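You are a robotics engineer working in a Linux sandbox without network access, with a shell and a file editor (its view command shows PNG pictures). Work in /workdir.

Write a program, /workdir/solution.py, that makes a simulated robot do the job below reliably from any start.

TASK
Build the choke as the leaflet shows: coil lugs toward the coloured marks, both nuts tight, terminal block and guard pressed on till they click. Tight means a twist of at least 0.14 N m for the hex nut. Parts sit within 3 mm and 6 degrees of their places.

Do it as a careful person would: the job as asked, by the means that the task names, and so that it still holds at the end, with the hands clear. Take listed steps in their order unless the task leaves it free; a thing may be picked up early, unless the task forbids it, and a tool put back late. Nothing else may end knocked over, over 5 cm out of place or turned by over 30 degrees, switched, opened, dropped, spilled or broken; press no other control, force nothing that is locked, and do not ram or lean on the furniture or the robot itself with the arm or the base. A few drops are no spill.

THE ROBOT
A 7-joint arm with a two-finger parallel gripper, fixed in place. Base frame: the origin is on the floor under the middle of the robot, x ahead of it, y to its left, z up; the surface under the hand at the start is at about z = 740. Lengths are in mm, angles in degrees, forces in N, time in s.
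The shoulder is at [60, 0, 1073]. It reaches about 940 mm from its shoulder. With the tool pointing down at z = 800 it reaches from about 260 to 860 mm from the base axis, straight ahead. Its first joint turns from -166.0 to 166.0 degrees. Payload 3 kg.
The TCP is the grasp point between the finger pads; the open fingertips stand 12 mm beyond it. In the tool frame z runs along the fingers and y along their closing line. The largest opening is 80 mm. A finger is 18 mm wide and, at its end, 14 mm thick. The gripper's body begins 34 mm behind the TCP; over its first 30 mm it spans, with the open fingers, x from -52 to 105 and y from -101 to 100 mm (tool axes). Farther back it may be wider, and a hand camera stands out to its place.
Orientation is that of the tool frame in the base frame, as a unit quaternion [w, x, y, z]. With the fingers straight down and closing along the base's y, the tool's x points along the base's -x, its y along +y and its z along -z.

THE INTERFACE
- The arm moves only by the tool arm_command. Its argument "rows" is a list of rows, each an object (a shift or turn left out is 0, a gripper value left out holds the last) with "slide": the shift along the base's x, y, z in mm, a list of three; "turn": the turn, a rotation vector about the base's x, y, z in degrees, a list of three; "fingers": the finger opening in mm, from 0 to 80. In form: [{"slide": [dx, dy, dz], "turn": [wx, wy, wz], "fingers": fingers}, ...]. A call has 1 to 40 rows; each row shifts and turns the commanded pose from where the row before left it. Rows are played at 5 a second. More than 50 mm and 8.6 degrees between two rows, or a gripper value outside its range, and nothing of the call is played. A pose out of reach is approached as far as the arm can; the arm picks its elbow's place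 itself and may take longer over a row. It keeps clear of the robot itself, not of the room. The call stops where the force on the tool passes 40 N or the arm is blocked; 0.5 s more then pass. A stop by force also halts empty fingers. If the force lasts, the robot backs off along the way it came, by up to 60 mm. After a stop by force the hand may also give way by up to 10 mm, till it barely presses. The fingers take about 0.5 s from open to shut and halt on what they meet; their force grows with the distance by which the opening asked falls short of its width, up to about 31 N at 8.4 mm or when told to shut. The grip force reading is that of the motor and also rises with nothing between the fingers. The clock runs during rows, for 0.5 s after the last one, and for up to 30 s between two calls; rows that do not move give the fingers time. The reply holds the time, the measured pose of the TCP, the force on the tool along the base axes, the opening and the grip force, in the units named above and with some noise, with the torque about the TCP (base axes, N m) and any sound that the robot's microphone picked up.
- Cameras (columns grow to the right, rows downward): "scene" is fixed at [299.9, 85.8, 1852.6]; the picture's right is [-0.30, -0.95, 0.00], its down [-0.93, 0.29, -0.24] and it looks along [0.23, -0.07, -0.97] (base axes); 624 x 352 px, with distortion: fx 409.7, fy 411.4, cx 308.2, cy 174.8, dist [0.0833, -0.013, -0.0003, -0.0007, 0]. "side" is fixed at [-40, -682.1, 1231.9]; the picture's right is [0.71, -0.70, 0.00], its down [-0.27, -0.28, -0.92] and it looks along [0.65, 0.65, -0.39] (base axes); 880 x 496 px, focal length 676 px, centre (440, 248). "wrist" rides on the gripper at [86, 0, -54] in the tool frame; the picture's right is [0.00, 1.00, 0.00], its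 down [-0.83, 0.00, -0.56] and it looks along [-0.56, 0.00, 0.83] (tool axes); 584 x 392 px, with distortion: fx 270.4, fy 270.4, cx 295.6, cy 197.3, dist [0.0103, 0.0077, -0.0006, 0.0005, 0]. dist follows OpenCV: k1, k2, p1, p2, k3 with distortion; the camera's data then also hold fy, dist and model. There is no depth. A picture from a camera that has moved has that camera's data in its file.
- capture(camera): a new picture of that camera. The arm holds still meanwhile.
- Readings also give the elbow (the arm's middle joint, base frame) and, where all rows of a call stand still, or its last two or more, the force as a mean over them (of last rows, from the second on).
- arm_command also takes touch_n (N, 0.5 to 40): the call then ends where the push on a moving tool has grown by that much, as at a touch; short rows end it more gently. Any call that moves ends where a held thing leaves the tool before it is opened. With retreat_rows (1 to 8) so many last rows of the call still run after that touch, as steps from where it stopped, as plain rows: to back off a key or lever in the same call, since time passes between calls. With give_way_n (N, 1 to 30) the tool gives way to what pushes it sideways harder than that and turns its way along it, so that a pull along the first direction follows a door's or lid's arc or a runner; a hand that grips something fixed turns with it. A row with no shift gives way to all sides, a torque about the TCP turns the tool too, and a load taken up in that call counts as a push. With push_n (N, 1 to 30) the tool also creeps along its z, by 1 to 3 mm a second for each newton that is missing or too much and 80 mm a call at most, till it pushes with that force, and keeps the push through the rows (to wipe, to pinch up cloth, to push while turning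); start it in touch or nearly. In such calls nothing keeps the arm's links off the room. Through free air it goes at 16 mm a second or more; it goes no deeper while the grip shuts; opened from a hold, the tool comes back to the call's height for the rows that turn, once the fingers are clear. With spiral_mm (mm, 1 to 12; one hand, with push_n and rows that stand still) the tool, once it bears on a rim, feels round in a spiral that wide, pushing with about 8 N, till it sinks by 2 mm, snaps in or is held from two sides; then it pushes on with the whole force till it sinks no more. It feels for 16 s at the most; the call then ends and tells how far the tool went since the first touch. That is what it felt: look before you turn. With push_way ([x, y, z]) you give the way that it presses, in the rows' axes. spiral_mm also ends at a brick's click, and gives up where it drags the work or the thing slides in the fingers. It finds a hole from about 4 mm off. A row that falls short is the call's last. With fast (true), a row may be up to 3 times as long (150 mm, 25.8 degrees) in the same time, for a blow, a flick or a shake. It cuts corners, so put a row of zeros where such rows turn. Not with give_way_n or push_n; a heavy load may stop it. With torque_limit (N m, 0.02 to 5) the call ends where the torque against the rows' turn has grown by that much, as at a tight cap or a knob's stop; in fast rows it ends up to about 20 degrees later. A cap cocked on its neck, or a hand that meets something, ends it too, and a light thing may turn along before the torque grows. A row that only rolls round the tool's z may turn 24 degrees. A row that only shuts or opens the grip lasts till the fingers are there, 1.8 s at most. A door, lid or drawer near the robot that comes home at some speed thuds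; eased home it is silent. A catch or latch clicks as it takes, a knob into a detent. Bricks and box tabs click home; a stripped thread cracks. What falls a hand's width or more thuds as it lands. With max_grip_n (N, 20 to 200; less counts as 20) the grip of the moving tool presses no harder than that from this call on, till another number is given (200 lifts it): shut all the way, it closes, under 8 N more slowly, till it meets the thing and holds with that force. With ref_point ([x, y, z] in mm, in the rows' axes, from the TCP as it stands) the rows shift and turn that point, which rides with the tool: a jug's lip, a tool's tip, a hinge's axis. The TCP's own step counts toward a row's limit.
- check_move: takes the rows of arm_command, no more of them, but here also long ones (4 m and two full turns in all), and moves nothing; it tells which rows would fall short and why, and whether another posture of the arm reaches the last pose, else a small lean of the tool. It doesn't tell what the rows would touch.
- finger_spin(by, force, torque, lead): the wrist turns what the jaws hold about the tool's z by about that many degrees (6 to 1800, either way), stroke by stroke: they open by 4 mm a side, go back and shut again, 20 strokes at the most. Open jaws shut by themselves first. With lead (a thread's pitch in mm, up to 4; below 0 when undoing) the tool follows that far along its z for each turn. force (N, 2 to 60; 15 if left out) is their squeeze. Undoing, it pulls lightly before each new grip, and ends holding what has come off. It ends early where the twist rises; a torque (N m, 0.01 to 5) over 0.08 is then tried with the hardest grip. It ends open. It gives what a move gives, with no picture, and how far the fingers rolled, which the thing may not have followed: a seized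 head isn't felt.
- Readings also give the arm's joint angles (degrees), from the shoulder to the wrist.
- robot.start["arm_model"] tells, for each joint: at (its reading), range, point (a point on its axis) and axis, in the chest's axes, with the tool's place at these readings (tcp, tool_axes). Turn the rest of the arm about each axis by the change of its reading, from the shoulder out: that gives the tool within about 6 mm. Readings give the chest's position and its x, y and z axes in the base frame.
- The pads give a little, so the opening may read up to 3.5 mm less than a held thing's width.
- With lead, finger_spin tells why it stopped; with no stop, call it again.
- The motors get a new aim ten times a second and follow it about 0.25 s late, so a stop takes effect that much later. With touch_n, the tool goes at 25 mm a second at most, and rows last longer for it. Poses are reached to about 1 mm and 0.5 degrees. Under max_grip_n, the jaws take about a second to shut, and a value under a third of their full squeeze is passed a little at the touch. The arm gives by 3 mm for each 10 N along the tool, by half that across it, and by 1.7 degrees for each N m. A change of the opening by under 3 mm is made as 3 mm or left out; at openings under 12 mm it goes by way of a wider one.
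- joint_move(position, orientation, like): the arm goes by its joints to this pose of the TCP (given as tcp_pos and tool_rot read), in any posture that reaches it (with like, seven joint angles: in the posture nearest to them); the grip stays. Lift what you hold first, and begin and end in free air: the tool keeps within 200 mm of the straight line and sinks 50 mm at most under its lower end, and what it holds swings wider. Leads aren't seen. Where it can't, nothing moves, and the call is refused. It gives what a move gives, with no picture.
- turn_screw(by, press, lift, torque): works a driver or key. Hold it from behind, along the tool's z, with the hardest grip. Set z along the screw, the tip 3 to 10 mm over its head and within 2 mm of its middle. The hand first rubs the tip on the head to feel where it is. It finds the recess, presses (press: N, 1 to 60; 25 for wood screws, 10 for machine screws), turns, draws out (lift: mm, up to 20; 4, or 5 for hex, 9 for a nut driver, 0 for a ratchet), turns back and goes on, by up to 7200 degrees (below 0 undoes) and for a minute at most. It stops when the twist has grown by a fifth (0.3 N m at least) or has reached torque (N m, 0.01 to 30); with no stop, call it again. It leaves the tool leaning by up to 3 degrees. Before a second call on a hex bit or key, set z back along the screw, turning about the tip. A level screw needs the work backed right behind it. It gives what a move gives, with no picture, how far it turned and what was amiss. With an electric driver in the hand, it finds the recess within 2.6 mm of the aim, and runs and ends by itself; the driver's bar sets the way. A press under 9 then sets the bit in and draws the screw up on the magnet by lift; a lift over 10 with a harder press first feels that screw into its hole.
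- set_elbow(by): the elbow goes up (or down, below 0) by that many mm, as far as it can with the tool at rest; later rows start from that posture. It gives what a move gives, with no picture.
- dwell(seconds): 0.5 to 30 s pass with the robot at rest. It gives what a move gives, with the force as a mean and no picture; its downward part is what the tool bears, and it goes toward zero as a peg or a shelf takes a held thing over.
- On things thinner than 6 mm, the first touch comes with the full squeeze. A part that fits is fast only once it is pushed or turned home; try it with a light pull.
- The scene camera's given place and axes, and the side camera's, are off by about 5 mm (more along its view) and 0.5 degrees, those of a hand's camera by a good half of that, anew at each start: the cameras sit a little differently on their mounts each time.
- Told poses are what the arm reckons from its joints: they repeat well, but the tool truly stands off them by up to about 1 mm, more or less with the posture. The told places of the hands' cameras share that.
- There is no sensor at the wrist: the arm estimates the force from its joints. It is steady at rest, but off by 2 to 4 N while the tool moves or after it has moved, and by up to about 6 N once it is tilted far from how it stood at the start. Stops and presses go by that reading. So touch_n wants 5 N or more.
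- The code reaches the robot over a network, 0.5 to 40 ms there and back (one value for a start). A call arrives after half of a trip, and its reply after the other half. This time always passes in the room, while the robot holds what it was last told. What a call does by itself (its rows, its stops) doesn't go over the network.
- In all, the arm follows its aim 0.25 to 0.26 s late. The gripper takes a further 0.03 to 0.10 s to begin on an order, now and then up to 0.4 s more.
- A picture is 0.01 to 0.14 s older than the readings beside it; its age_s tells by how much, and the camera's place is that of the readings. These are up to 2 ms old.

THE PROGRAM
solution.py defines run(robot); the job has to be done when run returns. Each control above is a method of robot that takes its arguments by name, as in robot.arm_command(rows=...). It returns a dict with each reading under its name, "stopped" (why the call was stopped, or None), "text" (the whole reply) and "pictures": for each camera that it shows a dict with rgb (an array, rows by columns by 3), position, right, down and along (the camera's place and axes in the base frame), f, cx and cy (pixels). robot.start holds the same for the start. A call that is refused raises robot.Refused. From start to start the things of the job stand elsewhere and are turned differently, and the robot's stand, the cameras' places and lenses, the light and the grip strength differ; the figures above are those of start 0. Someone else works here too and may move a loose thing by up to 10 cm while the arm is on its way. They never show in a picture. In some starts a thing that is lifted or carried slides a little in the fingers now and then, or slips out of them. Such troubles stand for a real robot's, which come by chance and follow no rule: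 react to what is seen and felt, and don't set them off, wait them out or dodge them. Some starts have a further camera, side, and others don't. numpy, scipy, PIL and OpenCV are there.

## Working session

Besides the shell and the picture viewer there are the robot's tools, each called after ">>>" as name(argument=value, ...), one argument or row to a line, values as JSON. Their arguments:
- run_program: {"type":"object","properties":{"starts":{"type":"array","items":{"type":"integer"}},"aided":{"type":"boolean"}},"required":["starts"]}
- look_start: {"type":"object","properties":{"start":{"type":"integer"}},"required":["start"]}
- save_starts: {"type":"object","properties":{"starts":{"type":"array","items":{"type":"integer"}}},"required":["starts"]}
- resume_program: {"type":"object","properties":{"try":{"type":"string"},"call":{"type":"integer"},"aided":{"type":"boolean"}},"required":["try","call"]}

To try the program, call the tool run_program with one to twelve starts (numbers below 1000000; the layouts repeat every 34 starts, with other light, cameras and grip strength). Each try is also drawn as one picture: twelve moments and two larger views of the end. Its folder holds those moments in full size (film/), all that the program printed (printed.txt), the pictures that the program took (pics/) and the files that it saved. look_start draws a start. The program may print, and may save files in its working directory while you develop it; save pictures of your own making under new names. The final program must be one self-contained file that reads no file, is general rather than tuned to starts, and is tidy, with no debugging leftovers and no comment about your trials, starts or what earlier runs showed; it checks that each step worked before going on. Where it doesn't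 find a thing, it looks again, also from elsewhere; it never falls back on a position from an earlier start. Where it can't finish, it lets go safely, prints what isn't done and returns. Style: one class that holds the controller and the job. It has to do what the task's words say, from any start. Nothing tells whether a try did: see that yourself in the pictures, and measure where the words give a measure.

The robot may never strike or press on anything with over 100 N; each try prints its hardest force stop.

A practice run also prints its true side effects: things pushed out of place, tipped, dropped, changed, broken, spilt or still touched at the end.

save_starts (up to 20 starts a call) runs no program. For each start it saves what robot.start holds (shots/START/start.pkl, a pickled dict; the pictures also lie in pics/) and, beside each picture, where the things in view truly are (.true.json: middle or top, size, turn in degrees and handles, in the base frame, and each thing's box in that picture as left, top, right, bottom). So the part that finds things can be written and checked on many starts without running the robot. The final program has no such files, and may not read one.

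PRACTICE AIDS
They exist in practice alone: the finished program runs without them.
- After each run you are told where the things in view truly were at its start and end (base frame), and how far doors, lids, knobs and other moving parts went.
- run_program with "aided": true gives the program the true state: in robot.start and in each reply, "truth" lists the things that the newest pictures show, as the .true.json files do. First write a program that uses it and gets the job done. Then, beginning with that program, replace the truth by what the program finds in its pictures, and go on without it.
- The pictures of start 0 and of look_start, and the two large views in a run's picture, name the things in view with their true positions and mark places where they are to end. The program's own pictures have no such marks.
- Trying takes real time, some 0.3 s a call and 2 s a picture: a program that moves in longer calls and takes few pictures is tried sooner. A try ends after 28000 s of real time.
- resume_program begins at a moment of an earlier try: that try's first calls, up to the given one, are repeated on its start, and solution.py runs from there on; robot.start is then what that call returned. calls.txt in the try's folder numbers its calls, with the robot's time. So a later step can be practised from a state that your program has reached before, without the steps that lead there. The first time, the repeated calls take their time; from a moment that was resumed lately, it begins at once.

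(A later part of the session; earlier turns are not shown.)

```bash
cd /workdir && cat src/a_geometry.py src/b_parts.py
```

```text
"""Builds the three-phase choke that the leaflet shows, guided by the wrist camera.

Lengths are in mm and angles in degrees unless a name says otherwise.  A pose is a 4x4 matrix.
"""
from functools import lru_cache
from itertools import islice
from types import SimpleNamespace

import cv2
import numpy as np
from scipy.fft import fft2, ifft2, next_fast_len
from scipy.optimize import linprog
from scipy.spatial import ConvexHull
from scipy.spatial.transform import Rotation

UP = np.array([0., 0., 1.])


# ---------------------------------------------------------------- poses

def pose(rot=None, pos=(0, 0, 0)):
    T = np.eye(4)
    if rot is not None:
        T[:3, :3] = rot
    T[:3, 3] = pos
    return T


def shift(x=0., y=0., z=0.):
    return pose(None, (x, y, z))


def turn(axis, degrees):
    i, j = {'x': (1, 2), 'y': (2, 0), 'z': (0, 1)}[axis]
    c, s = np.cos(np.radians(degrees)), np.sin(np.radians(degrees))
    T = np.eye(4)
    T[i, i], T[i, j], T[j, i], T[j, j] = c, -s, s, c
    return T


def inv(T):
    return pose(T[:3, :3].T, -T[:3, :3].T @ T[:3, 3])


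def apply(T, points):
    return np.asarray(points, float) @ T[:3, :3].T + T[:3, 3]


def rotation(vector):
    return cv2.Rodrigues(np.radians(np.asarray(vector, float)))[0]


def rotvec(R):
    return np.degrees(Rotation.from_matrix(R[:3, :3]).as_rotvec())


def twist(x):
    return pose(rotation(x[3:]), x[:3])


def untwist(T):
    return np.r_[T[:3, 3], rotvec(T)]


def step_between(A, B):
    """The shift and the turn, along the base's axes, that take pose A to pose B."""
    return np.r_[B[:3, 3] - A[:3, 3], rotvec(B[:3, :3] @ A[:3, :3].T)]


def stepped(T, step):
    return pose(rotation(step[3:]) @ T[:3, :3], T[:3, 3] + step[:3])


def unit(v):
    return v / (np.linalg.norm(v, axis=-1, keepdims=True) + 1e-12)


def angle(a, b):
    return np.degrees(np.arccos(np.clip(unit(a) @ unit(b), -1, 1)))


def swing(a, b):
    """The smallest turn that takes direction a to direction b, as a rotation vector."""
    return unit(np.cross(a, b)) * angle(a, b)


def heading(v):
    return np.degrees(np.arctan2(v[1], v[0]))


def wrap(degrees, middle=0.):
    return (degrees - middle + 180) % 360 - 180 + middle


def gap(A, B):
    return np.linalg.norm(A[:3, 3] - B[:3, 3])


def level_motion(pivot, way, degrees):
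    """A function from a share of a shift, or of a turn about an upright axis, to the pose that makes it."""
    return lambda share: shift(*pivot + share * way) @ turn('z', share * degrees) @ shift(*-pivot)


def lowest_point(corners):
    """The middle of the lowest face, edge or corner."""
    return corners[corners[:, 2] < corners[:, 2].min() + .1].mean(0)


# ---------------------------------------------------------------- shapes

def rect(x, y, w, d):
    return [(x - w / 2, y - d / 2), (x + w / 2, y - d / 2), (x + w / 2, y + d / 2), (x - w / 2, y + d / 2)]


def ngon(x, y, r, n=8, start=0.):
    return [(x + r * np.cos(a), y + r * np.sin(a)) for a in np.radians(start + np.arange(n) * 360 / n)]


def prism(corners, z0, z1):
    """The corners of an upright prism: those of its foot, then those of its top."""
    return np.array([(*p, z) for z in (z0, z1) for p in corners], float)


def taper(*levels):
    """The corners of a solid between rectangles given as (z, x0, x1, y0, y1)."""
    return np.array([(x, y, z) for z, x0, x1, y0, y1 in levels
                     for x, y in ((x0, y0), (x1, y0), (x1, y1), (x0, y1))], float)


def loop(corners, z):
    return [((*a, z), (*b, z)) for a, b in zip(corners, corners[1:] + corners[:1])]


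def cage(solid):
    """The edges of a prism or a taper."""
    n = len(solid) // 2
    return [(solid[a], solid[b]) for i in range(n)
            for a, b in ((i, (i + 1) % n), (n + i, n + (i + 1) % n), (i, n + i))]


def along_lines(lines, spacing):
    """Points spread along the lines, and the line's direction at each."""
    lines = np.array(lines, float)
    span = lines[:, 1] - lines[:, 0]
    counts = np.maximum(1, np.round(np.linalg.norm(span, axis=1) / spacing - .3)).astype(int)
    which = np.repeat(np.arange(len(lines)), counts)
    part = np.concatenate([(np.arange(n) + .75) / (n + .5) for n in counts])
    return lines[which, 0] + span[which] * part[:, None], unit(span[which])


def make_shape(solids, lines=None, posts=(), spacing=3.):
    """A body made of convex solids.  Lines and round posts (x, y, r, z0, z1) are what a camera sees of it."""
    faces = [np.unique(ConvexHull(s).equations.round(5), axis=0) for s in solids]
    most = max(map(len, faces))
    frame = [edge for s in solids for edge in cage(s)]
    corners = np.concatenate(solids)
    points, directions = along_lines(lines or frame, spacing)
    return SimpleNamespace(
        solids=solids, corners=corners, low=corners.min(0), high=corners.max(0),
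        planes=np.array([np.r_[f, np.tile(f[:1], (most - len(f), 1))] for f in faces]),
        frame=np.r_[corners, along_lines(frame, max(spacing, 4.))[0]],
        inner=np.concatenate([.3 * s.mean(0) + .7 * along_lines(cage(s), 3 * spacing)[0] for s in solids]),
        radius=np.linalg.norm(corners, axis=1).max(),
        points=points, directions=directions, posts=posts)


def outside(shape, points):
    """How far each point, given in the shape's frame, is outside it at least."""
    return (shape.planes[..., :3] @ points.T + shape.planes[..., 3:]).max(1).min(0)


def clearance(a, A, b, B, enough=30.):
    """The room between shape a at pose A and shape b at pose B; below 0 where they overlap."""
    room = enough
    if gap(A, B) < a.radius + b.radius + enough:
        for shape, points in ((b, apply(inv(B) @ A, a.frame)), (a, apply(inv(A) @ B, b.frame))):
            near = ((points > shape.low - enough) & (points < shape.high + enough)).all(1)
            if near.any():
                room = min(room, outside(shape, points[near]).min())
    return room


def hidden(shape, eye, points, grow):
    """Which points the shape, grown by some mm, hides from the eye (all in the shape's frame)."""
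    normals = shape.planes[..., :3]
    room = (grow - shape.planes[..., 3] - normals @ eye)[..., None]
    rate = normals @ (points - eye).T
    rate[np.abs(rate) < 1e-9] = 1e-9
    reach = room / rate
    enter = np.where(rate < 0, reach, 0).max(1).clip(0, None)
    leave = np.where(rate > 0, reach, 1).min(1).clip(None, 1)
    return (enter < leave).any(0)


def outline(shape, eye):
    """The points and directions of a shape's edges, with the sides of its posts as seen from the eye."""
    points, directions = [shape.points], [shape.directions]
    for x, y, r, z0, z1 in shape.posts:
        toward = eye[:2] - (x, y)
        half = np.arccos(min(r / (np.linalg.norm(toward) + 1e-9), 1))
        z = np.linspace(z0, z1, max(3, int((z1 - z0) / 3)))
        for a in np.arctan2(toward[1], toward[0]) + np.array([-half, half]):
            points.append(np.c_[np.full(len(z), x + r * np.cos(a)), np.full(len(z), y + r * np.sin(a)), z])
            directions.append(np.tile(UP, (len(z), 1)))
    return np.concatenate(points), np.concatenate(directions)


# ---------------------------------------------------------------- the parts and the hand

LIMB_X = {'yellow': -62., 'green': 0., 'red': 62.}
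STUD_X, STUD_TOP, LIMB_TOP, PIN_TOP = 105., 137., 90., 99.
THREAD_PITCH, THREAD_START = 1.25, 8.3  # a nut slides freely till it is so far over its seat
TIGHT = .18  # N m, with a reserve
BOARD_TOP = 8.


def core_shape():
    """The origin lies on the bench under the middle limb; the marks are on the side of -y."""
    solids = [prism(rect(0, 0, 250, 90), 0, 5.8), prism(rect(0, 0, 146, 24), 6, 27.5)]
    solids += [prism(rect(0, side * 13.4, 166, 2.8), 6, 24.5) for side in (-1, 1)]
    lines, posts = loop(rect(0, 0, 248.5, 88.7), 5.8), []
    for x in LIMB_X.values():
        solids.append(prism(rect(x, 0, 22, 24), 27.5, LIMB_TOP - .6))
        lines += cage(solids[-1]) + loop(rect(x, -37, 36, 14.9), 5.8)
    for side in (-1, 1):
        solids += [prism(ngon(side * STUD_X, 0, 4), 6, STUD_TOP - .3), prism(ngon(side * 62, 0, 3), 89, PIN_TOP - .6)]
        lines += loop(ngon(side * STUD_X, 0, 3.1, 10), STUD_TOP - .3) + loop(ngon(side * 62, 0, 2.9), PIN_TOP - .6)
        posts += [(side * STUD_X, 0, 3.9, 16, STUD_TOP - 4), (side * 62, 0, 3, LIMB_TOP + 1, PIN_TOP - 2)]
    return make_shape(solids, lines, posts)


def collar_shape():
    walls = [rect(side * 18.3, 0, 13.4, 52) for side in (-1, 1)] + [rect(0, side * 19.3, 50, 13.4) for side in (-1, 1)]
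    lines = cage(prism(rect(0, 0, 50, 52), -3.9, 3.9)) + cage(prism(rect(0, 0, 23, 25), -3.9, 3.9))
    return make_shape([prism(wall, -4, 4) for wall in walls], lines, spacing=2.5)


def coil_shape():
    """The lugs stand out toward -y, under the top flange."""
    flange = rect(0, 0, 48.2, 50.2)
    lugs = [rect(side * 12, -29, 7.2, 10) for side in (-1, 1)]
    solids = [prism(flange, 21.5, 23), prism(flange, -23, -21.5), prism(rect(0, 0, 45, 47), -21.5, 21.5)]
    lines = loop(flange, 23) + loop(rect(0, 0, 22.7, 24.7), 23) + loop(flange, -22)
    return make_shape(solids + [prism(lug, 17.6, 18.6) for lug in lugs],
                      lines + [edge for lug in lugs for edge in loop(lug, 18.6)], spacing=2.5)


def yoke_shape():
    body = prism(rect(0, 0, 145.6, 23.7), -10.9, 10.9)
    holes = [edge for x in (-62, 62) for z in (-11, 11) for edge in loop(ngon(x, 0, 3.6, 12), z)]
    return make_shape([body], cage(body) + holes)


def bar_shape():
    body = prism(rect(0, 0, 235.5, 23.6), -4, 4)
    pegs = [ngon(x, 0, 3, 10) for x in (-28, 28)]
    lines = cage(body) + [edge for peg in pegs for z in (4.1, 10) for edge in loop(peg, z)]
    lines += [edge for x in (-28, 28) for edge in loop(ngon(x, 0, 2.1, 10), 11)]
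    lines += [edge for x in (-STUD_X, STUD_X) for z in (-4, 4) for edge in loop(ngon(x, 0, 4.75, 16), z)]
    return make_shape([body] + [prism(peg, 4, 10) for peg in pegs], lines, [(x, 0, 3, 5, 9) for x in (-28, 28)])


def nut_shape():
    """Two of its flats face along y."""
    body = prism(ngon(0, 0, 7.5, 6), -6, 6)
    bore = ngon(0, 0, 4.2, 16)
    return make_shape([body], cage(body) + loop(bore, -6) + loop(bore, 6), spacing=1.6)


def block_shape():
    solids = [prism(rect(0, 0, 90, 32), -7, 7)] + [prism(rect(x, 0, 3, 25.8), 7, 17) for x in (-40, -13.5, 13.5, 40)]
    lines = [edge for s in solids for edge in cage(s)]
    for x in (-27, 0, 27):
        lines += loop(rect(x, 0, 12.4, 24.3), 8.4)
        solids += [prism(ngon(x, y, 4.2), 7, 12) for y in (-6, 6)]
    return make_shape(solids, lines)


def guard_shape():
    return make_shape([prism(rect(0, 0, 89.9, 33), -7.4, 7.4)])


def board_shape(length):
    return make_shape([prism(rect(0, 0, length, 270), 0, BOARD_TOP)], loop(rect(0, 0, length, 270), BOARD_TOP), spacing=8.)


def spanner_shape():
    """The spanner on its two rests."""
    shank, ring = rect(0, 0, 125, 12), ngon(73, 0, 10.5, 12)
    rests = [prism(rect(x, 0, 8, 50), 0, 16) for x in (-40, 40)]
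    solids = [prism(shank, 0, 22), prism(ring, 0, 25), prism(ngon(-77, 0, 16), 0, 24)]
    return make_shape(rests + solids, [e for rest in rests for e in cage(rest)] + loop(shank, 21)[::2] + loop(ring, 23))


def leaflet_shape():
    """The leaflet leans back, toward +y, from the line of its foot."""
    sheet = apply(turn('x', -30), prism(rect(0, 2, 420, 4), 0, 324)) + 3 * UP
    foot = prism(rect(0, 90, 420, 180), 0, 3)
    return make_shape([sheet, foot], [(sheet[a], sheet[b]) for a, b in ((0, 1), (0, 4), (1, 5))], spacing=8.)


def turns(axis, count):
    return [turn(axis, k * 360 / count) for k in range(count)]


def both_ways_up(poses):
    return poses + [T @ turn('x', 180) for T in poses]


def kind(shape, size, alike, paint, grips=(), count=1, lies=(), near=()):
    """size: of its main body; alike: the turns that leave it the same; paint: the least share of each colour on it;
    grips: (closing line, width, where); lies: the turns, other than upright, in which it can lie still;
    near: the turns about its z after which it looks nearly the same."""
    return SimpleNamespace(shape=shape, half=np.array(size) / 2, alike=alike, paint=paint, count=count, near=near,
                           lies=[np.eye(4)] + [turn(*lie) for lie in lies],
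                           grips=[(np.array(line, float), width, np.array(at, float)) for line, width, at in grips])


X, Y, Z, MIDDLE = (1, 0, 0), (0, 1, 0), (0, 0, 1), (0, 0, 0)
ONE_WAY, TWO_WAYS, FOUR_WAYS = [np.eye(4)], turns('z', 2), both_ways_up(turns('z', 2))
ON_SIDE, UPSIDE_DOWN = ('x', 90), ('x', 180)
KINDS = {
    'core': kind(core_shape(), (250, 90, 0), ONE_WAY, {}, near=(180,)),
    'long board': kind(board_shape(330), (330, 270, 0), TWO_WAYS, {'pale': .6}),
    'short board': kind(board_shape(300), (300, 270, 0), TWO_WAYS, {'pale': .6}),
    'leaflet': kind(leaflet_shape(), (420, 180, 0), ONE_WAY, {'cream': .4}),
    'spanner': kind(spanner_shape(), (172, 50, 0), ONE_WAY, {'grey': .4}, near=(180,)),
    'coil': kind(coil_shape(), (48, 50, 46), ONE_WAY, {'cream': .15}, [(Y, 59, (0, -4.5, 17)), (X, 48, (0, 0, 14))],
                 3, [ON_SIDE, UPSIDE_DOWN, ('x', -90), ('y', 90), ('y', -90)], (90, 180, 270)),
    'collar': kind(collar_shape(), (50, 52, 8), FOUR_WAYS, {'brown': .6}, [(Y, 52, MIDDLE), (X, 50, MIDDLE)], 6, near=(90,)),
    'bar': kind(bar_shape(), (236, 24, 8), TWO_WAYS, {'grey': .4}, [(Y, 24, MIDDLE)], lies=[ON_SIDE, UPSIDE_DOWN]),
    'yoke': kind(yoke_shape(), (146, 24, 22), FOUR_WAYS, {'grey': .4}, [(Y, 24, MIDDLE), (Z, 22, MIDDLE)],
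                 lies=[ON_SIDE]),
    'block': kind(block_shape(), (90, 32, 14), TWO_WAYS, {'black': .25}, [(Y, 32, MIDDLE)], lies=[ON_SIDE, UPSIDE_DOWN]),
    'guard': kind(guard_shape(), (90, 33, 15), TWO_WAYS, {'brown': .6}, [(Y, 33, MIDDLE)], lies=[ON_SIDE]),
    'nut': kind(nut_shape(), (14, 14, 12), both_ways_up(turns('z', 6)), {'grey': .3},
                [(T[:3, axis], width, MIDDLE) for axis, width in ((1, 13), (0, 15)) for T in turns('z', 6)[:3]],
                2, [ON_SIDE]),
}
PARTS = [name for name, spec in KINDS.items() if spec.grips]
FURNITURE = ['long board', 'short board', 'leaflet', 'spanner']
BENCH = make_shape([prism(rect(0, 0, 4000, 4000), -30, 0)], spacing=4000)
WINDING = np.concatenate([along_lines(loop(rect(0, 0, 43, 45), z), 6)[0] for z in (-12, -4, 4)])
MARK = along_lines(loop(rect(0, -37, 26, 8), 5.8), 4)[0]


def step(name, kind, seat, rim, on='core', colour=None):
    """seat: the part's place in the core's frame; rim: the height at which it meets what guides it there."""
    return SimpleNamespace(name=name, kind=kind, seat=shift(*seat), rim=rim, on=on, colour=colour)


STEPS = (
    [step(f'lower collar at the {c} mark', 'collar', (x, 0, 32), LIMB_TOP) for c, x in LIMB_X.items()]
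    + [step(f'{c} coil', 'coil', (x, 0, 59), LIMB_TOP, colour=c) for c, x in LIMB_X.items()]
    + [step(f'upper collar at the {c} mark', 'collar', (x, 0, 86), LIMB_TOP) for c, x in LIMB_X.items()]
    + [step('iron yoke', 'yoke', (0, 0, 101), PIN_TOP), step('clamp bar', 'bar', (0, 0, 116), STUD_TOP)]
    + [step(f'nut at the {c} end', 'nut', (x, 0, 126), STUD_TOP) for c, x in (('yellow', -STUD_X), ('red', STUD_X))]
    + [step('terminal block', 'block', (0, 0, 127), 127., on='bar'),
       step('terminal guard', 'guard', (0, 0, 141.5), 144., on='block')])

DOWN = turn('y', 180)
FINGERTIP, PAD_MIDDLE = 12., 3.
CAMERA = shift(85.4, 0, -54.4) @ turn('y', -34.27) @ turn('z', 90)
PALM = make_shape([
    taper((-34, -17, 17, -101, 100), (-62, -24, 24, -104, 102)),
    taper((-62, -24, 24, -104, 102), (-100, -31, 31, -104, 102)),
    taper((-43, -52, -24, -22, 22), (-88, -52, -24, -22, 22)),
    apply(CAMERA, prism(rect(0, 0, 26, 26), -25, 0)),
    taper((-61, 78, 90, -6, 6), (-85, 18, 30, -6, 6)),
    taper((-100, -46, 46, -90, 50), (-160, -46, 46, -90, 50)),
    prism(ngon(0, 0, 56), -285, -160)], spacing=8.)


@lru_cache(maxsize=None)
def fingers(opening):
    pieces = (taper((FINGERTIP, -9, 9, 0, 14), (-7, -9, 9, 0, 15)),
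              taper((-7, -9, 9, 6, 15), (-26, -10.5, 10.5, 17, 26.5)),
              taper((-26, -10.5, 10.5, 17, 26.5), (-34, -10.5, 10.5, 0, 26.5)))
    return make_shape([(piece + (0, opening / 2, 0)) * (1, side, 1) for piece in pieces for side in (-1, 1)])


def thing(kind, T, shape=None, margin=3.):
    """Something in the room.  margin: the room that the hand leaves around it; views: close pictures of it."""
    return SimpleNamespace(kind=kind, pose=T, shape=shape or KINDS[kind].shape, margin=margin, colour=None,
                           seated=False, views=[])
```

```bash
cd /workdir && cat src/c_vision.py src/d_search.py src/e_arm.py
```

```text
# ---------------------------------------------------------------- fitting shapes to pictures

def make_view(picture, mount, opening):
    """A wrist picture.  mount: how the camera truly sits against its told place."""
    u, _, vt = np.linalg.svd(np.array([picture['right'], picture['down'], picture['along']], float).T)
    told = pose(u @ vt, picture['position'])
    return SimpleNamespace(
        rgb=picture['rgb'], told=told, camera=told @ mount, tool=told @ inv(CAMERA), opening=round(opening),
        size=np.array(picture['rgb'].shape[1::-1]), centre=np.array([picture['cx'], picture['cy']]),
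        focal=np.array([picture['f'], picture.get('fy', picture['f'])]),
        dist=np.array(picture.get('dist', np.zeros(5)), float), blockers=[])


def lens(view, points):
    """The pixels of points given in the camera's frame."""
    x, y = np.moveaxis(np.clip(points[..., :2] / np.maximum(points[..., 2:], 1.), -3, 3), -1, 0)
    k1, k2, p1, p2, k3 = view.dist
    r2 = np.minimum(x * x + y * y, 2.2)
    gain = 1 + r2 * (k1 + r2 * (k2 + r2 * k3))
    return view.centre + view.focal * np.stack([x * gain + 2 * p1 * x * y + p2 * (r2 + 2 * x * x),
                                                y * gain + p1 * (r2 + 2 * y * y) + 2 * p2 * x * y], -1)


def project(view, points):
    return lens(view, apply(inv(view.camera), points))


def sample(image, pixels):
    """The image's values at a grid of pixels."""
    return cv2.remap(image, np.asarray(pixels, np.float32), None, cv2.INTER_LINEAR, borderMode=cv2.BORDER_REPLICATE)


def in_sight(view, points, others=()):
    """Which points of the room are in the picture, with neither the hand nor another thing before them."""
    local = apply(inv(view.camera), points)
    pixels = lens(view, local)
    seen = (local[:, 2] > 25) & (pixels > 4).all(1) & (pixels < view.size - 5).all(1)
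    eye = view.camera[:3, 3]
    blockers = [(fingers(view.opening), view.tool, 1.)] + [(o.shape, o.pose, .8) for o in (*view.blockers, *others)]
    for shape, T, grow in blockers:
        if seen.any():
            rays = points[seen] - eye
            nearest = np.clip(rays @ (T[:3, 3] - eye) / (rays * rays).sum(1), 0, 1)
            if np.linalg.norm(eye + rays * nearest[:, None] - T[:3, 3], axis=1).min() < shape.radius + 2:
                seen[seen] = ~hidden(shape, apply(inv(T), eye), apply(inv(T), points[seen]), grow)
    return seen


def seen_edges(view, shape, T, others=()):
    """The points and directions, in its own frame, of those edges of a shape that the view shows."""
    eye = apply(inv(T), view.camera[:3, 3])
    points, directions = outline(shape, eye)
    seen = ~hidden(shape, eye, points, -.3)
    seen[seen] = in_sight(view, apply(T, points[seen]), others)
    return points[seen], directions[seen]


def match_edges(view, C, points, directions, reach):
    """Looks across each edge for the picture's edge, at most reach pixels off.  C: the shape in the camera's frame.

    Gives the pixels found, the normals, and a weight from 0 to 1 for how plain each edge is.
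    """
    pixels = lens(view, apply(C, points))
    tangent = unit(lens(view, apply(C, points + .5 * directions)) - pixels)
    normal = tangent[:, ::-1] * (1, -1)
    across = np.arange(-reach - 1.5, reach + 1.6, .5)
    grid = pixels[:, None] + across[None, :, None] * normal[:, None]
    profile = sum(sample(view.rgb, grid + k * tangent[:, None]).astype(np.float32) for k in (-1, 0, 1)) / 3
    profile = (profile[:, 2:] + 2 * profile[:, 1:-1] + profile[:, :-2]) / 4
    slope = np.linalg.norm(profile[:, 2:] - profile[:, :-2], axis=2)
    across, inner = across[3:-3], slope[:, 1:-1]
    peak = (inner >= slope[:, :-2]) & (inner > slope[:, 2:])
    best = (peak * inner / (inner + 15) * np.exp(-(across / reach) ** 2)).argmax(1)
    rows = np.arange(len(best))
    a, b, c = slope[rows, best], slope[rows, best + 1], slope[rows, best + 2]
    offset = across[best] + .25 * np.clip((a - c) / np.minimum(a - 2 * b + c, -1e-6), -1, 1)
    return pixels + offset[:, None] * normal, normal, peak[rows, best] * b * b / (b * b + 50)


def edge_terms(view, C, points, found, normal):
    """The misses in pixels, and how they change with a twist of the shape and with one of the camera."""
    local = apply(C, points)
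    miss = ((lens(view, local) - found) * normal).sum(1)
    side = normal * view.focal / local[:, 2:]
    push = np.c_[side, -(side * local[:, :2]).sum(1) / local[:, 2]]
    own = push @ C[:3, :3]
    return miss, np.c_[own, np.radians(np.cross(points, own))], -np.c_[push, np.radians(np.cross(local, push))]


LOOSE = (30, 30, 30, 30, 30, 30)


def fit(shape, T, views, reaches=(4, 2.5, 1.5), spread=LOOSE, others=(), expected=None):
    """Moves a shape from pose T till its edges lie on those in the views.

    spread: how far it may plausibly be from the expected pose, along and about its own axes.
    Gives the pose, the share of its edges in sight that were found, and how much they speak for that pose.
    """
    expected = T if expected is None else expected
    stiffness = np.diag(.5 / np.square(spread))
    for reach in reaches:
        matches = []
        for view in views:
            points, directions = seen_edges(view, shape, T, others)
            if len(points) > 8:
                matches.append((view, points, *match_edges(view, inv(view.camera) @ T, points, directions, reach)))
        if not matches:
            return SimpleNamespace(pose=T, share=0., proof=0.)
        plain = np.concatenate([m[4] for m in matches])
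        for _ in range(3):
            terms = [edge_terms(view, inv(view.camera) @ T, points, found, normal)
                     for view, points, found, normal, _ in matches]
            miss, J = (np.concatenate([t[k] for t in terms]) for k in (0, 1))
            weighted = J.T * plain / (1 + (miss / (reach / 4)) ** 2)
            T = T @ twist(-np.linalg.solve(weighted @ J + stiffness,
                                           weighted @ miss + stiffness @ untwist(inv(expected) @ T)))
    hits = plain * np.exp(-(miss / .8) ** 2)
    return SimpleNamespace(pose=T, share=hits.mean(), proof=(hits - .25).sum())


def calibrate(core, T, views, mount):
    """Finds the core's pose together with how the camera sits on the hand, from views all round the core."""
    stiffness = np.diag(.5 / np.square([30, 30, 2, .2, .2, 30, 3, 3, 3, .4, .4, .4]))
    expected = T
    for reach in (6, 4, 3, 2, 1.5, 1.5):
        matches = []
        for view in views:
            view.camera = view.told @ mount
            points, directions = seen_edges(view, core, T)
            if len(points) > 8:
                matches.append((view, points, *match_edges(view, inv(view.camera) @ T, points, directions, reach)))
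        plain = np.concatenate([m[4] for m in matches])
        for _ in range(3):
            terms = [edge_terms(view, inv(view.told @ mount) @ T, points, found, normal)
                     for view, points, found, normal, _ in matches]
            miss, J = np.concatenate([t[0] for t in terms]), np.concatenate([np.c_[t[1], t[2]] for t in terms])
            weighted = J.T * plain / (1 + (miss / (reach / 4)) ** 2) / 10
            off = np.r_[untwist(inv(expected) @ T), untwist(mount)]
            change = -np.linalg.solve(weighted @ J + stiffness, weighted @ miss + stiffness @ off)
            T, mount = T @ twist(change[:6]), mount @ twist(change[6:])
    return T, mount, (plain * np.exp(-(miss / .8) ** 2)).mean()


# ---------------------------------------------------------------- finding things in pictures

def ground_grid(middle, size, cell):
    """A level grid round a point.  It runs along the base's x from column to column."""
    counts = np.array([next_fast_len(int(s / cell)) for s in size])
    return SimpleNamespace(corner=np.asarray(middle[:2]) - counts * cell / 2, cell=cell, counts=counts)


def from_above(views, grid, z):
    """Lays the views onto a level plane.  Gives its colours, its edges and where it was seen.

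    An edge is a complex number: twice the angle of its normal, and up to 1 long for how plain it is.
    """
    x, y = np.meshgrid(*(grid.corner[k] + grid.cell * np.arange(grid.counts[k]) for k in (0, 1)))
    colours, edges, total = np.zeros((*x.shape, 3), np.float32), np.zeros(x.shape, np.complex64), np.zeros(x.shape)
    for view in views:
        eye = view.camera[:3, 3]
        near = np.hypot(x - eye[0], y - eye[1]) < 1.5 * (eye[2] - z)
        if not near.any():
            continue
        box = tuple(slice(k.min(), k.max() + 1) for k in np.nonzero(near))
        local = apply(inv(view.camera), np.stack([x[box], y[box], np.full(x[box].shape, z)], -1))
        pixels = lens(view, local)
        seen = near[box] & (local[..., 2] > 30) & (sample(free_pixels(view), pixels) > 250)
        weight = cv2.GaussianBlur(cv2.erode(seen.astype(np.float32), np.ones((5, 5))), (5, 5), 0) * seen
        weight *= (200 / np.linalg.norm(local, axis=-1)) ** 8
        rgb = sample(cv2.GaussianBlur(view.rgb, (0, 0), .8), pixels).astype(np.float32)
        gx, gy = (cv2.Sobel(np.log(rgb + 20), -1, *order, scale=1 / 8) for order in ((1, 0), (0, 1)))
        slope = (gx * gx - gy * gy).sum(2) + 2j * (gx * gy).sum(2)
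        edges[box] += weight * slope / (np.abs(slope) + .004)
        colours[box] += weight[..., None] * rgb
        total[box] += weight
    divisor = np.maximum(total, 1e-12).astype(np.float32)
    return SimpleNamespace(colours=colours / divisor[..., None], edges=edges / divisor, seen=total > 1e-9, grid=grid, z=z)


def free_pixels(view):
    """A mask of the picture without its rim and the fingers."""
    mask = np.zeros(view.size[::-1], np.uint8)
    mask[2:-2, 2:-2] = 255
    for solid in fingers(view.opening).solids:
        hull = cv2.convexHull(project(view, apply(view.tool, solid)).astype(np.int32))
        cv2.fillConvexPoly(mask, hull, 0)
        cv2.polylines(mask, [hull], True, 0, 14)
    return mask




def top_edges(shape, lie):
    """The level edges that stand out most from above, for a shape that lies so: their points, directions and height."""
    seen = ~hidden(shape, apply(inv(lie), 1e4 * UP), shape.points, -.3)
    points, directions = apply(lie, shape.points[seen]), apply(lie, shape.directions[seen])
    z = np.where(np.abs(directions[:, 2]) < .3, points[:, 2], -1e3)
    level = max(z[z > -1e3], key=lambda h: (np.abs(z - h) < 2.5).sum() * (100 + h))
    keep = np.abs(z - level) < 6
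    return points[keep, :2] @ (1, 1j), directions[keep, :2] @ (1, 1j), level


def likely_places(plan, points, directions, full_turn):
    """Slides and turns a pattern of edges over a plan.  Gives (score, x, y, heading), the best first."""
    cell, (width, height) = plan.grid.cell, plan.grid.counts
    spectrum = fft2(plan.edges)
    best, best_turn = np.zeros((height, width), np.float32), np.zeros((height, width), np.float32)
    for a in np.linspace(0, full_turn, int(np.radians(full_turn) * np.abs(points).max() / cell / 2.5) + 2, False):
        spin = np.exp(1j * np.radians(a))
        pattern = np.zeros((height, width), np.complex64)
        cells = points * spin / cell
        np.add.at(pattern, (np.round(cells.imag).astype(int) % height, np.round(cells.real).astype(int) % width),
                  -(directions * spin) ** 2 / len(points))
        score = ifft2(spectrum * fft2(pattern).conj()).real
        best_turn[score > best] = a
        best = np.maximum(best, score)
    rows, columns = np.nonzero((best > .12) & (best >= cv2.dilate(best, np.ones((9, 9)))))
    return sorted(zip(best[rows, columns], *(plan.grid.corner + cell * np.c_[columns, rows]).T, best_turn[rows, columns]),
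                  reverse=True)


def colours_at(views, points, others=()):
    """The colours that the views show at points of the room."""
    pixels = [project(view, points[in_sight(view, points, others)]) for view in views]
    return np.concatenate([sample(v.rgb, p[None])[0] for v, p in zip(views, pixels) if len(p)] + [np.zeros((0, 3))])


def paint_shares(colours, grey):
    """The share that each paint has among some colours.  grey: how the boards look in this light."""
    r, g, b = ((colours + 3) / grey).T
    red, blue = np.log(r / g), np.log(b / g)
    paints = {'pale': (np.abs(red) < .22) & (np.abs(blue) < .35) & (g > .3),
              'grey': (np.abs(red) < .13) & (np.abs(blue) < .22) & (g > .2),
              'cream': (red > -.02) & (red < .2) & (blue < -.03) & (blue > -.4) & (g > .45),
              'black': (r + g + b < 1.6) & (np.abs(red) < .2),
              'brown': (red > .12) & (blue < -.05),
              'yellow': (red > -.05) & (red < .5) & (blue < -.7),
              'green': red < -.65,
              'red': (red > .75) & (blue > -.45)}
    return {name: hits.sum() / max(len(colours), 1) for name, hits in paints.items()}


def ground_level(ground, points):
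    """The height of the bench or the board under each point."""
    levels = np.zeros(len(points))
    for o in ground:
        over = (np.abs(apply(inv(o.pose), points)[:, :2]) < o.shape.high[:2]).all(1)
        levels[over] = np.maximum(levels[over], o.pose[2, 3] + o.shape.high[2])
    return levels


def lay_down(shape, T, ground):
    """Lets a shape sink and tip from pose T till it rests on the ground."""
    points = apply(T, shape.frame)
    arms = points - T[:3, 3]
    z, a, b = linprog((1, 0, 0), -np.c_[np.ones(len(arms)), arms[:, :2]], arms[:, 2] - ground_level(ground, points),
                      bounds=[(None, None), (-.35, .35), (-.35, .35)]).x
    return pose(rotation(np.degrees([b, -a, 0])) @ T[:3, :3], (*T[:2, 3], z))


def best_views(views, shape, T, count, least=.15, others=()):
    """The nearest of the views that show at least a certain share of a shape."""
    points = apply(T, shape.inner[::max(1, len(shape.inner) // 20)])
    shares = [in_sight(view, points, others).mean() for view in views]
    order = sorted(range(len(views)), key=lambda k: gap(views[k].camera, T) / (shares[k] + .01))
    return [views[k] for k in order if shares[k] > least][:count]


def upward(part):
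    """The axis of a part, in its own frame, that points up most nearly."""
    axes = np.r_[np.eye(3), -np.eye(3)]
    if part.kind == 'nut':
        axes = np.array([UP, -UP] + [T[:3, 1] for T in turns('z', 6)])
    return axes[(axes @ part.pose[2, :3]).argmax()]


def flips_needed(kind, up):
    """How many quarter turns in the fingers it takes to bring a part upright when that axis of it points up."""
    if any(S[:3, 2] @ up > .9 for S in KINDS[kind].alike):
        return 0
    return 1 if any(abs(np.cross(up, UP) @ line) > .9 for line, _, _ in KINDS[kind].grips) else 2
# ---------------------------------------------------------------- the arm

FOREARM_RADIUS = 62.
CLEAR_OF_STRETCH = (0, 0, 0, 22, 0, 35, 0)  # added to the joints' lower limits, to keep elbow and wrist bent


def make_arm(start):
    model, chest = start['arm_model'], np.array(start['chest position'], float)
    u, _, vt = np.linalg.svd(np.array(model['tool_axes'], float).T)
    return SimpleNamespace(at=np.array(model['at'], float), range=np.array(model['range'], float),
                           points=np.array(model['point'], float) + chest, axes=unit(np.array(model['axis'], float)),
                           tool=pose(u @ vt, np.array(model['tcp']) + chest))


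def forward(arm, joints):
    """For each row of joint angles: the tool's turn and place, and a point and the axis of each joint."""
    R, p = np.tile(np.eye(3), (len(joints), 1, 1)), np.zeros((len(joints), 3))
    points, axes = [], []
    for point, axis, change in zip(arm.points, arm.axes, np.radians(joints - arm.at).T):
        points.append(R @ point + p)
        axes.append(R @ axis)
        K = np.cross(np.eye(3), axis)
        R = R @ (np.eye(3) + np.sin(change)[:, None, None] * K + (1 - np.cos(change))[:, None, None] * (K @ K))
        p = points[-1] - R @ point
    return R @ arm.tool[:3, :3], R @ arm.tool[:3, 3] + p, np.stack(points, 1), np.stack(axes, 1)


def polar(arm, T):
    """A tool pose as azimuth, radius and height about the shoulder, the wrist's roll, and the lean (two numbers)."""
    out = T[:3, 3] - arm.points[0]
    local = (turn('z', -heading(out)) @ T)[:3, :3]
    lean = swing(-UP, local[:, 2])
    roll = wrap(heading(-(rotation(-lean) @ local)[:, 0]), -arm.range[6].mean())
    return np.array([heading(out), np.hypot(*out[:2]), T[2, 3], roll, *lean[:2]])


def from_polar(arm, values):
    azimuth, radius, z, roll, *lean = values
    return (shift(*arm.points[0, :2]) @ turn('z', azimuth) @ pose(rotation([*lean, 0]), (radius, 0, z))
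            @ turn('z', roll) @ DOWN)


def postures(arm, poses):
    """The joint angles for each tool pose, elbow up, and the degrees left to the nearest joint's limit.

    A pose out of reach has less than none left.
    """
    poses = np.array(poses)
    joints = np.array([[p[0], 20, 0, 110, 0, 50, -p[3]] for p in (polar(arm, T) for T in poses)], float)
    low, high = arm.range.T + (CLEAR_OF_STRETCH, np.zeros(7))
    freedom = np.array([1, 1, .1, 1, 1, 1, 1])
    for _ in range(30):
        R, p, points, axes = forward(arm, joints)
        error = np.c_[(poses[:, :3, 3] - p) / 300,
                      Rotation.from_matrix(poses[:, :3, :3] @ R.transpose(0, 2, 1)).as_rotvec()]
        J = np.concatenate([np.cross(axes, p[:, None] - points) / 300, axes], 2)
        solved = np.linalg.solve((J * freedom[:, None]).transpose(0, 2, 1) @ J + 1e-3 * np.eye(6), error[..., None])
        change = np.degrees((J @ solved)[..., 0] * freedom)
        change *= np.minimum(1, 25 / (np.abs(change).max(1, keepdims=True) + 1e-9))
        joints = np.clip(joints + change, low - 3, high + 3)
    spare = np.minimum(joints - low, high - joints).min(1)
    return joints, np.where(np.linalg.norm(error, axis=1) < .004, spare, -10.)


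def forearms(arm, joints):
    """For each posture, the middles of balls that cover the wrist and the forearm."""
    _, _, points, axes = forward(arm, joints)
    wrist, elbow, side = points[:, 5], points[:, 3], axes[:, 5]
    return np.stack([wrist + k * (elbow - wrist) + s * side for k, s in
                     ((0, -65), (0, 0), (0, 65), (.25, -45), (.25, 45), (.5, 0), (.75, 0), (1, 0))], 1)
```

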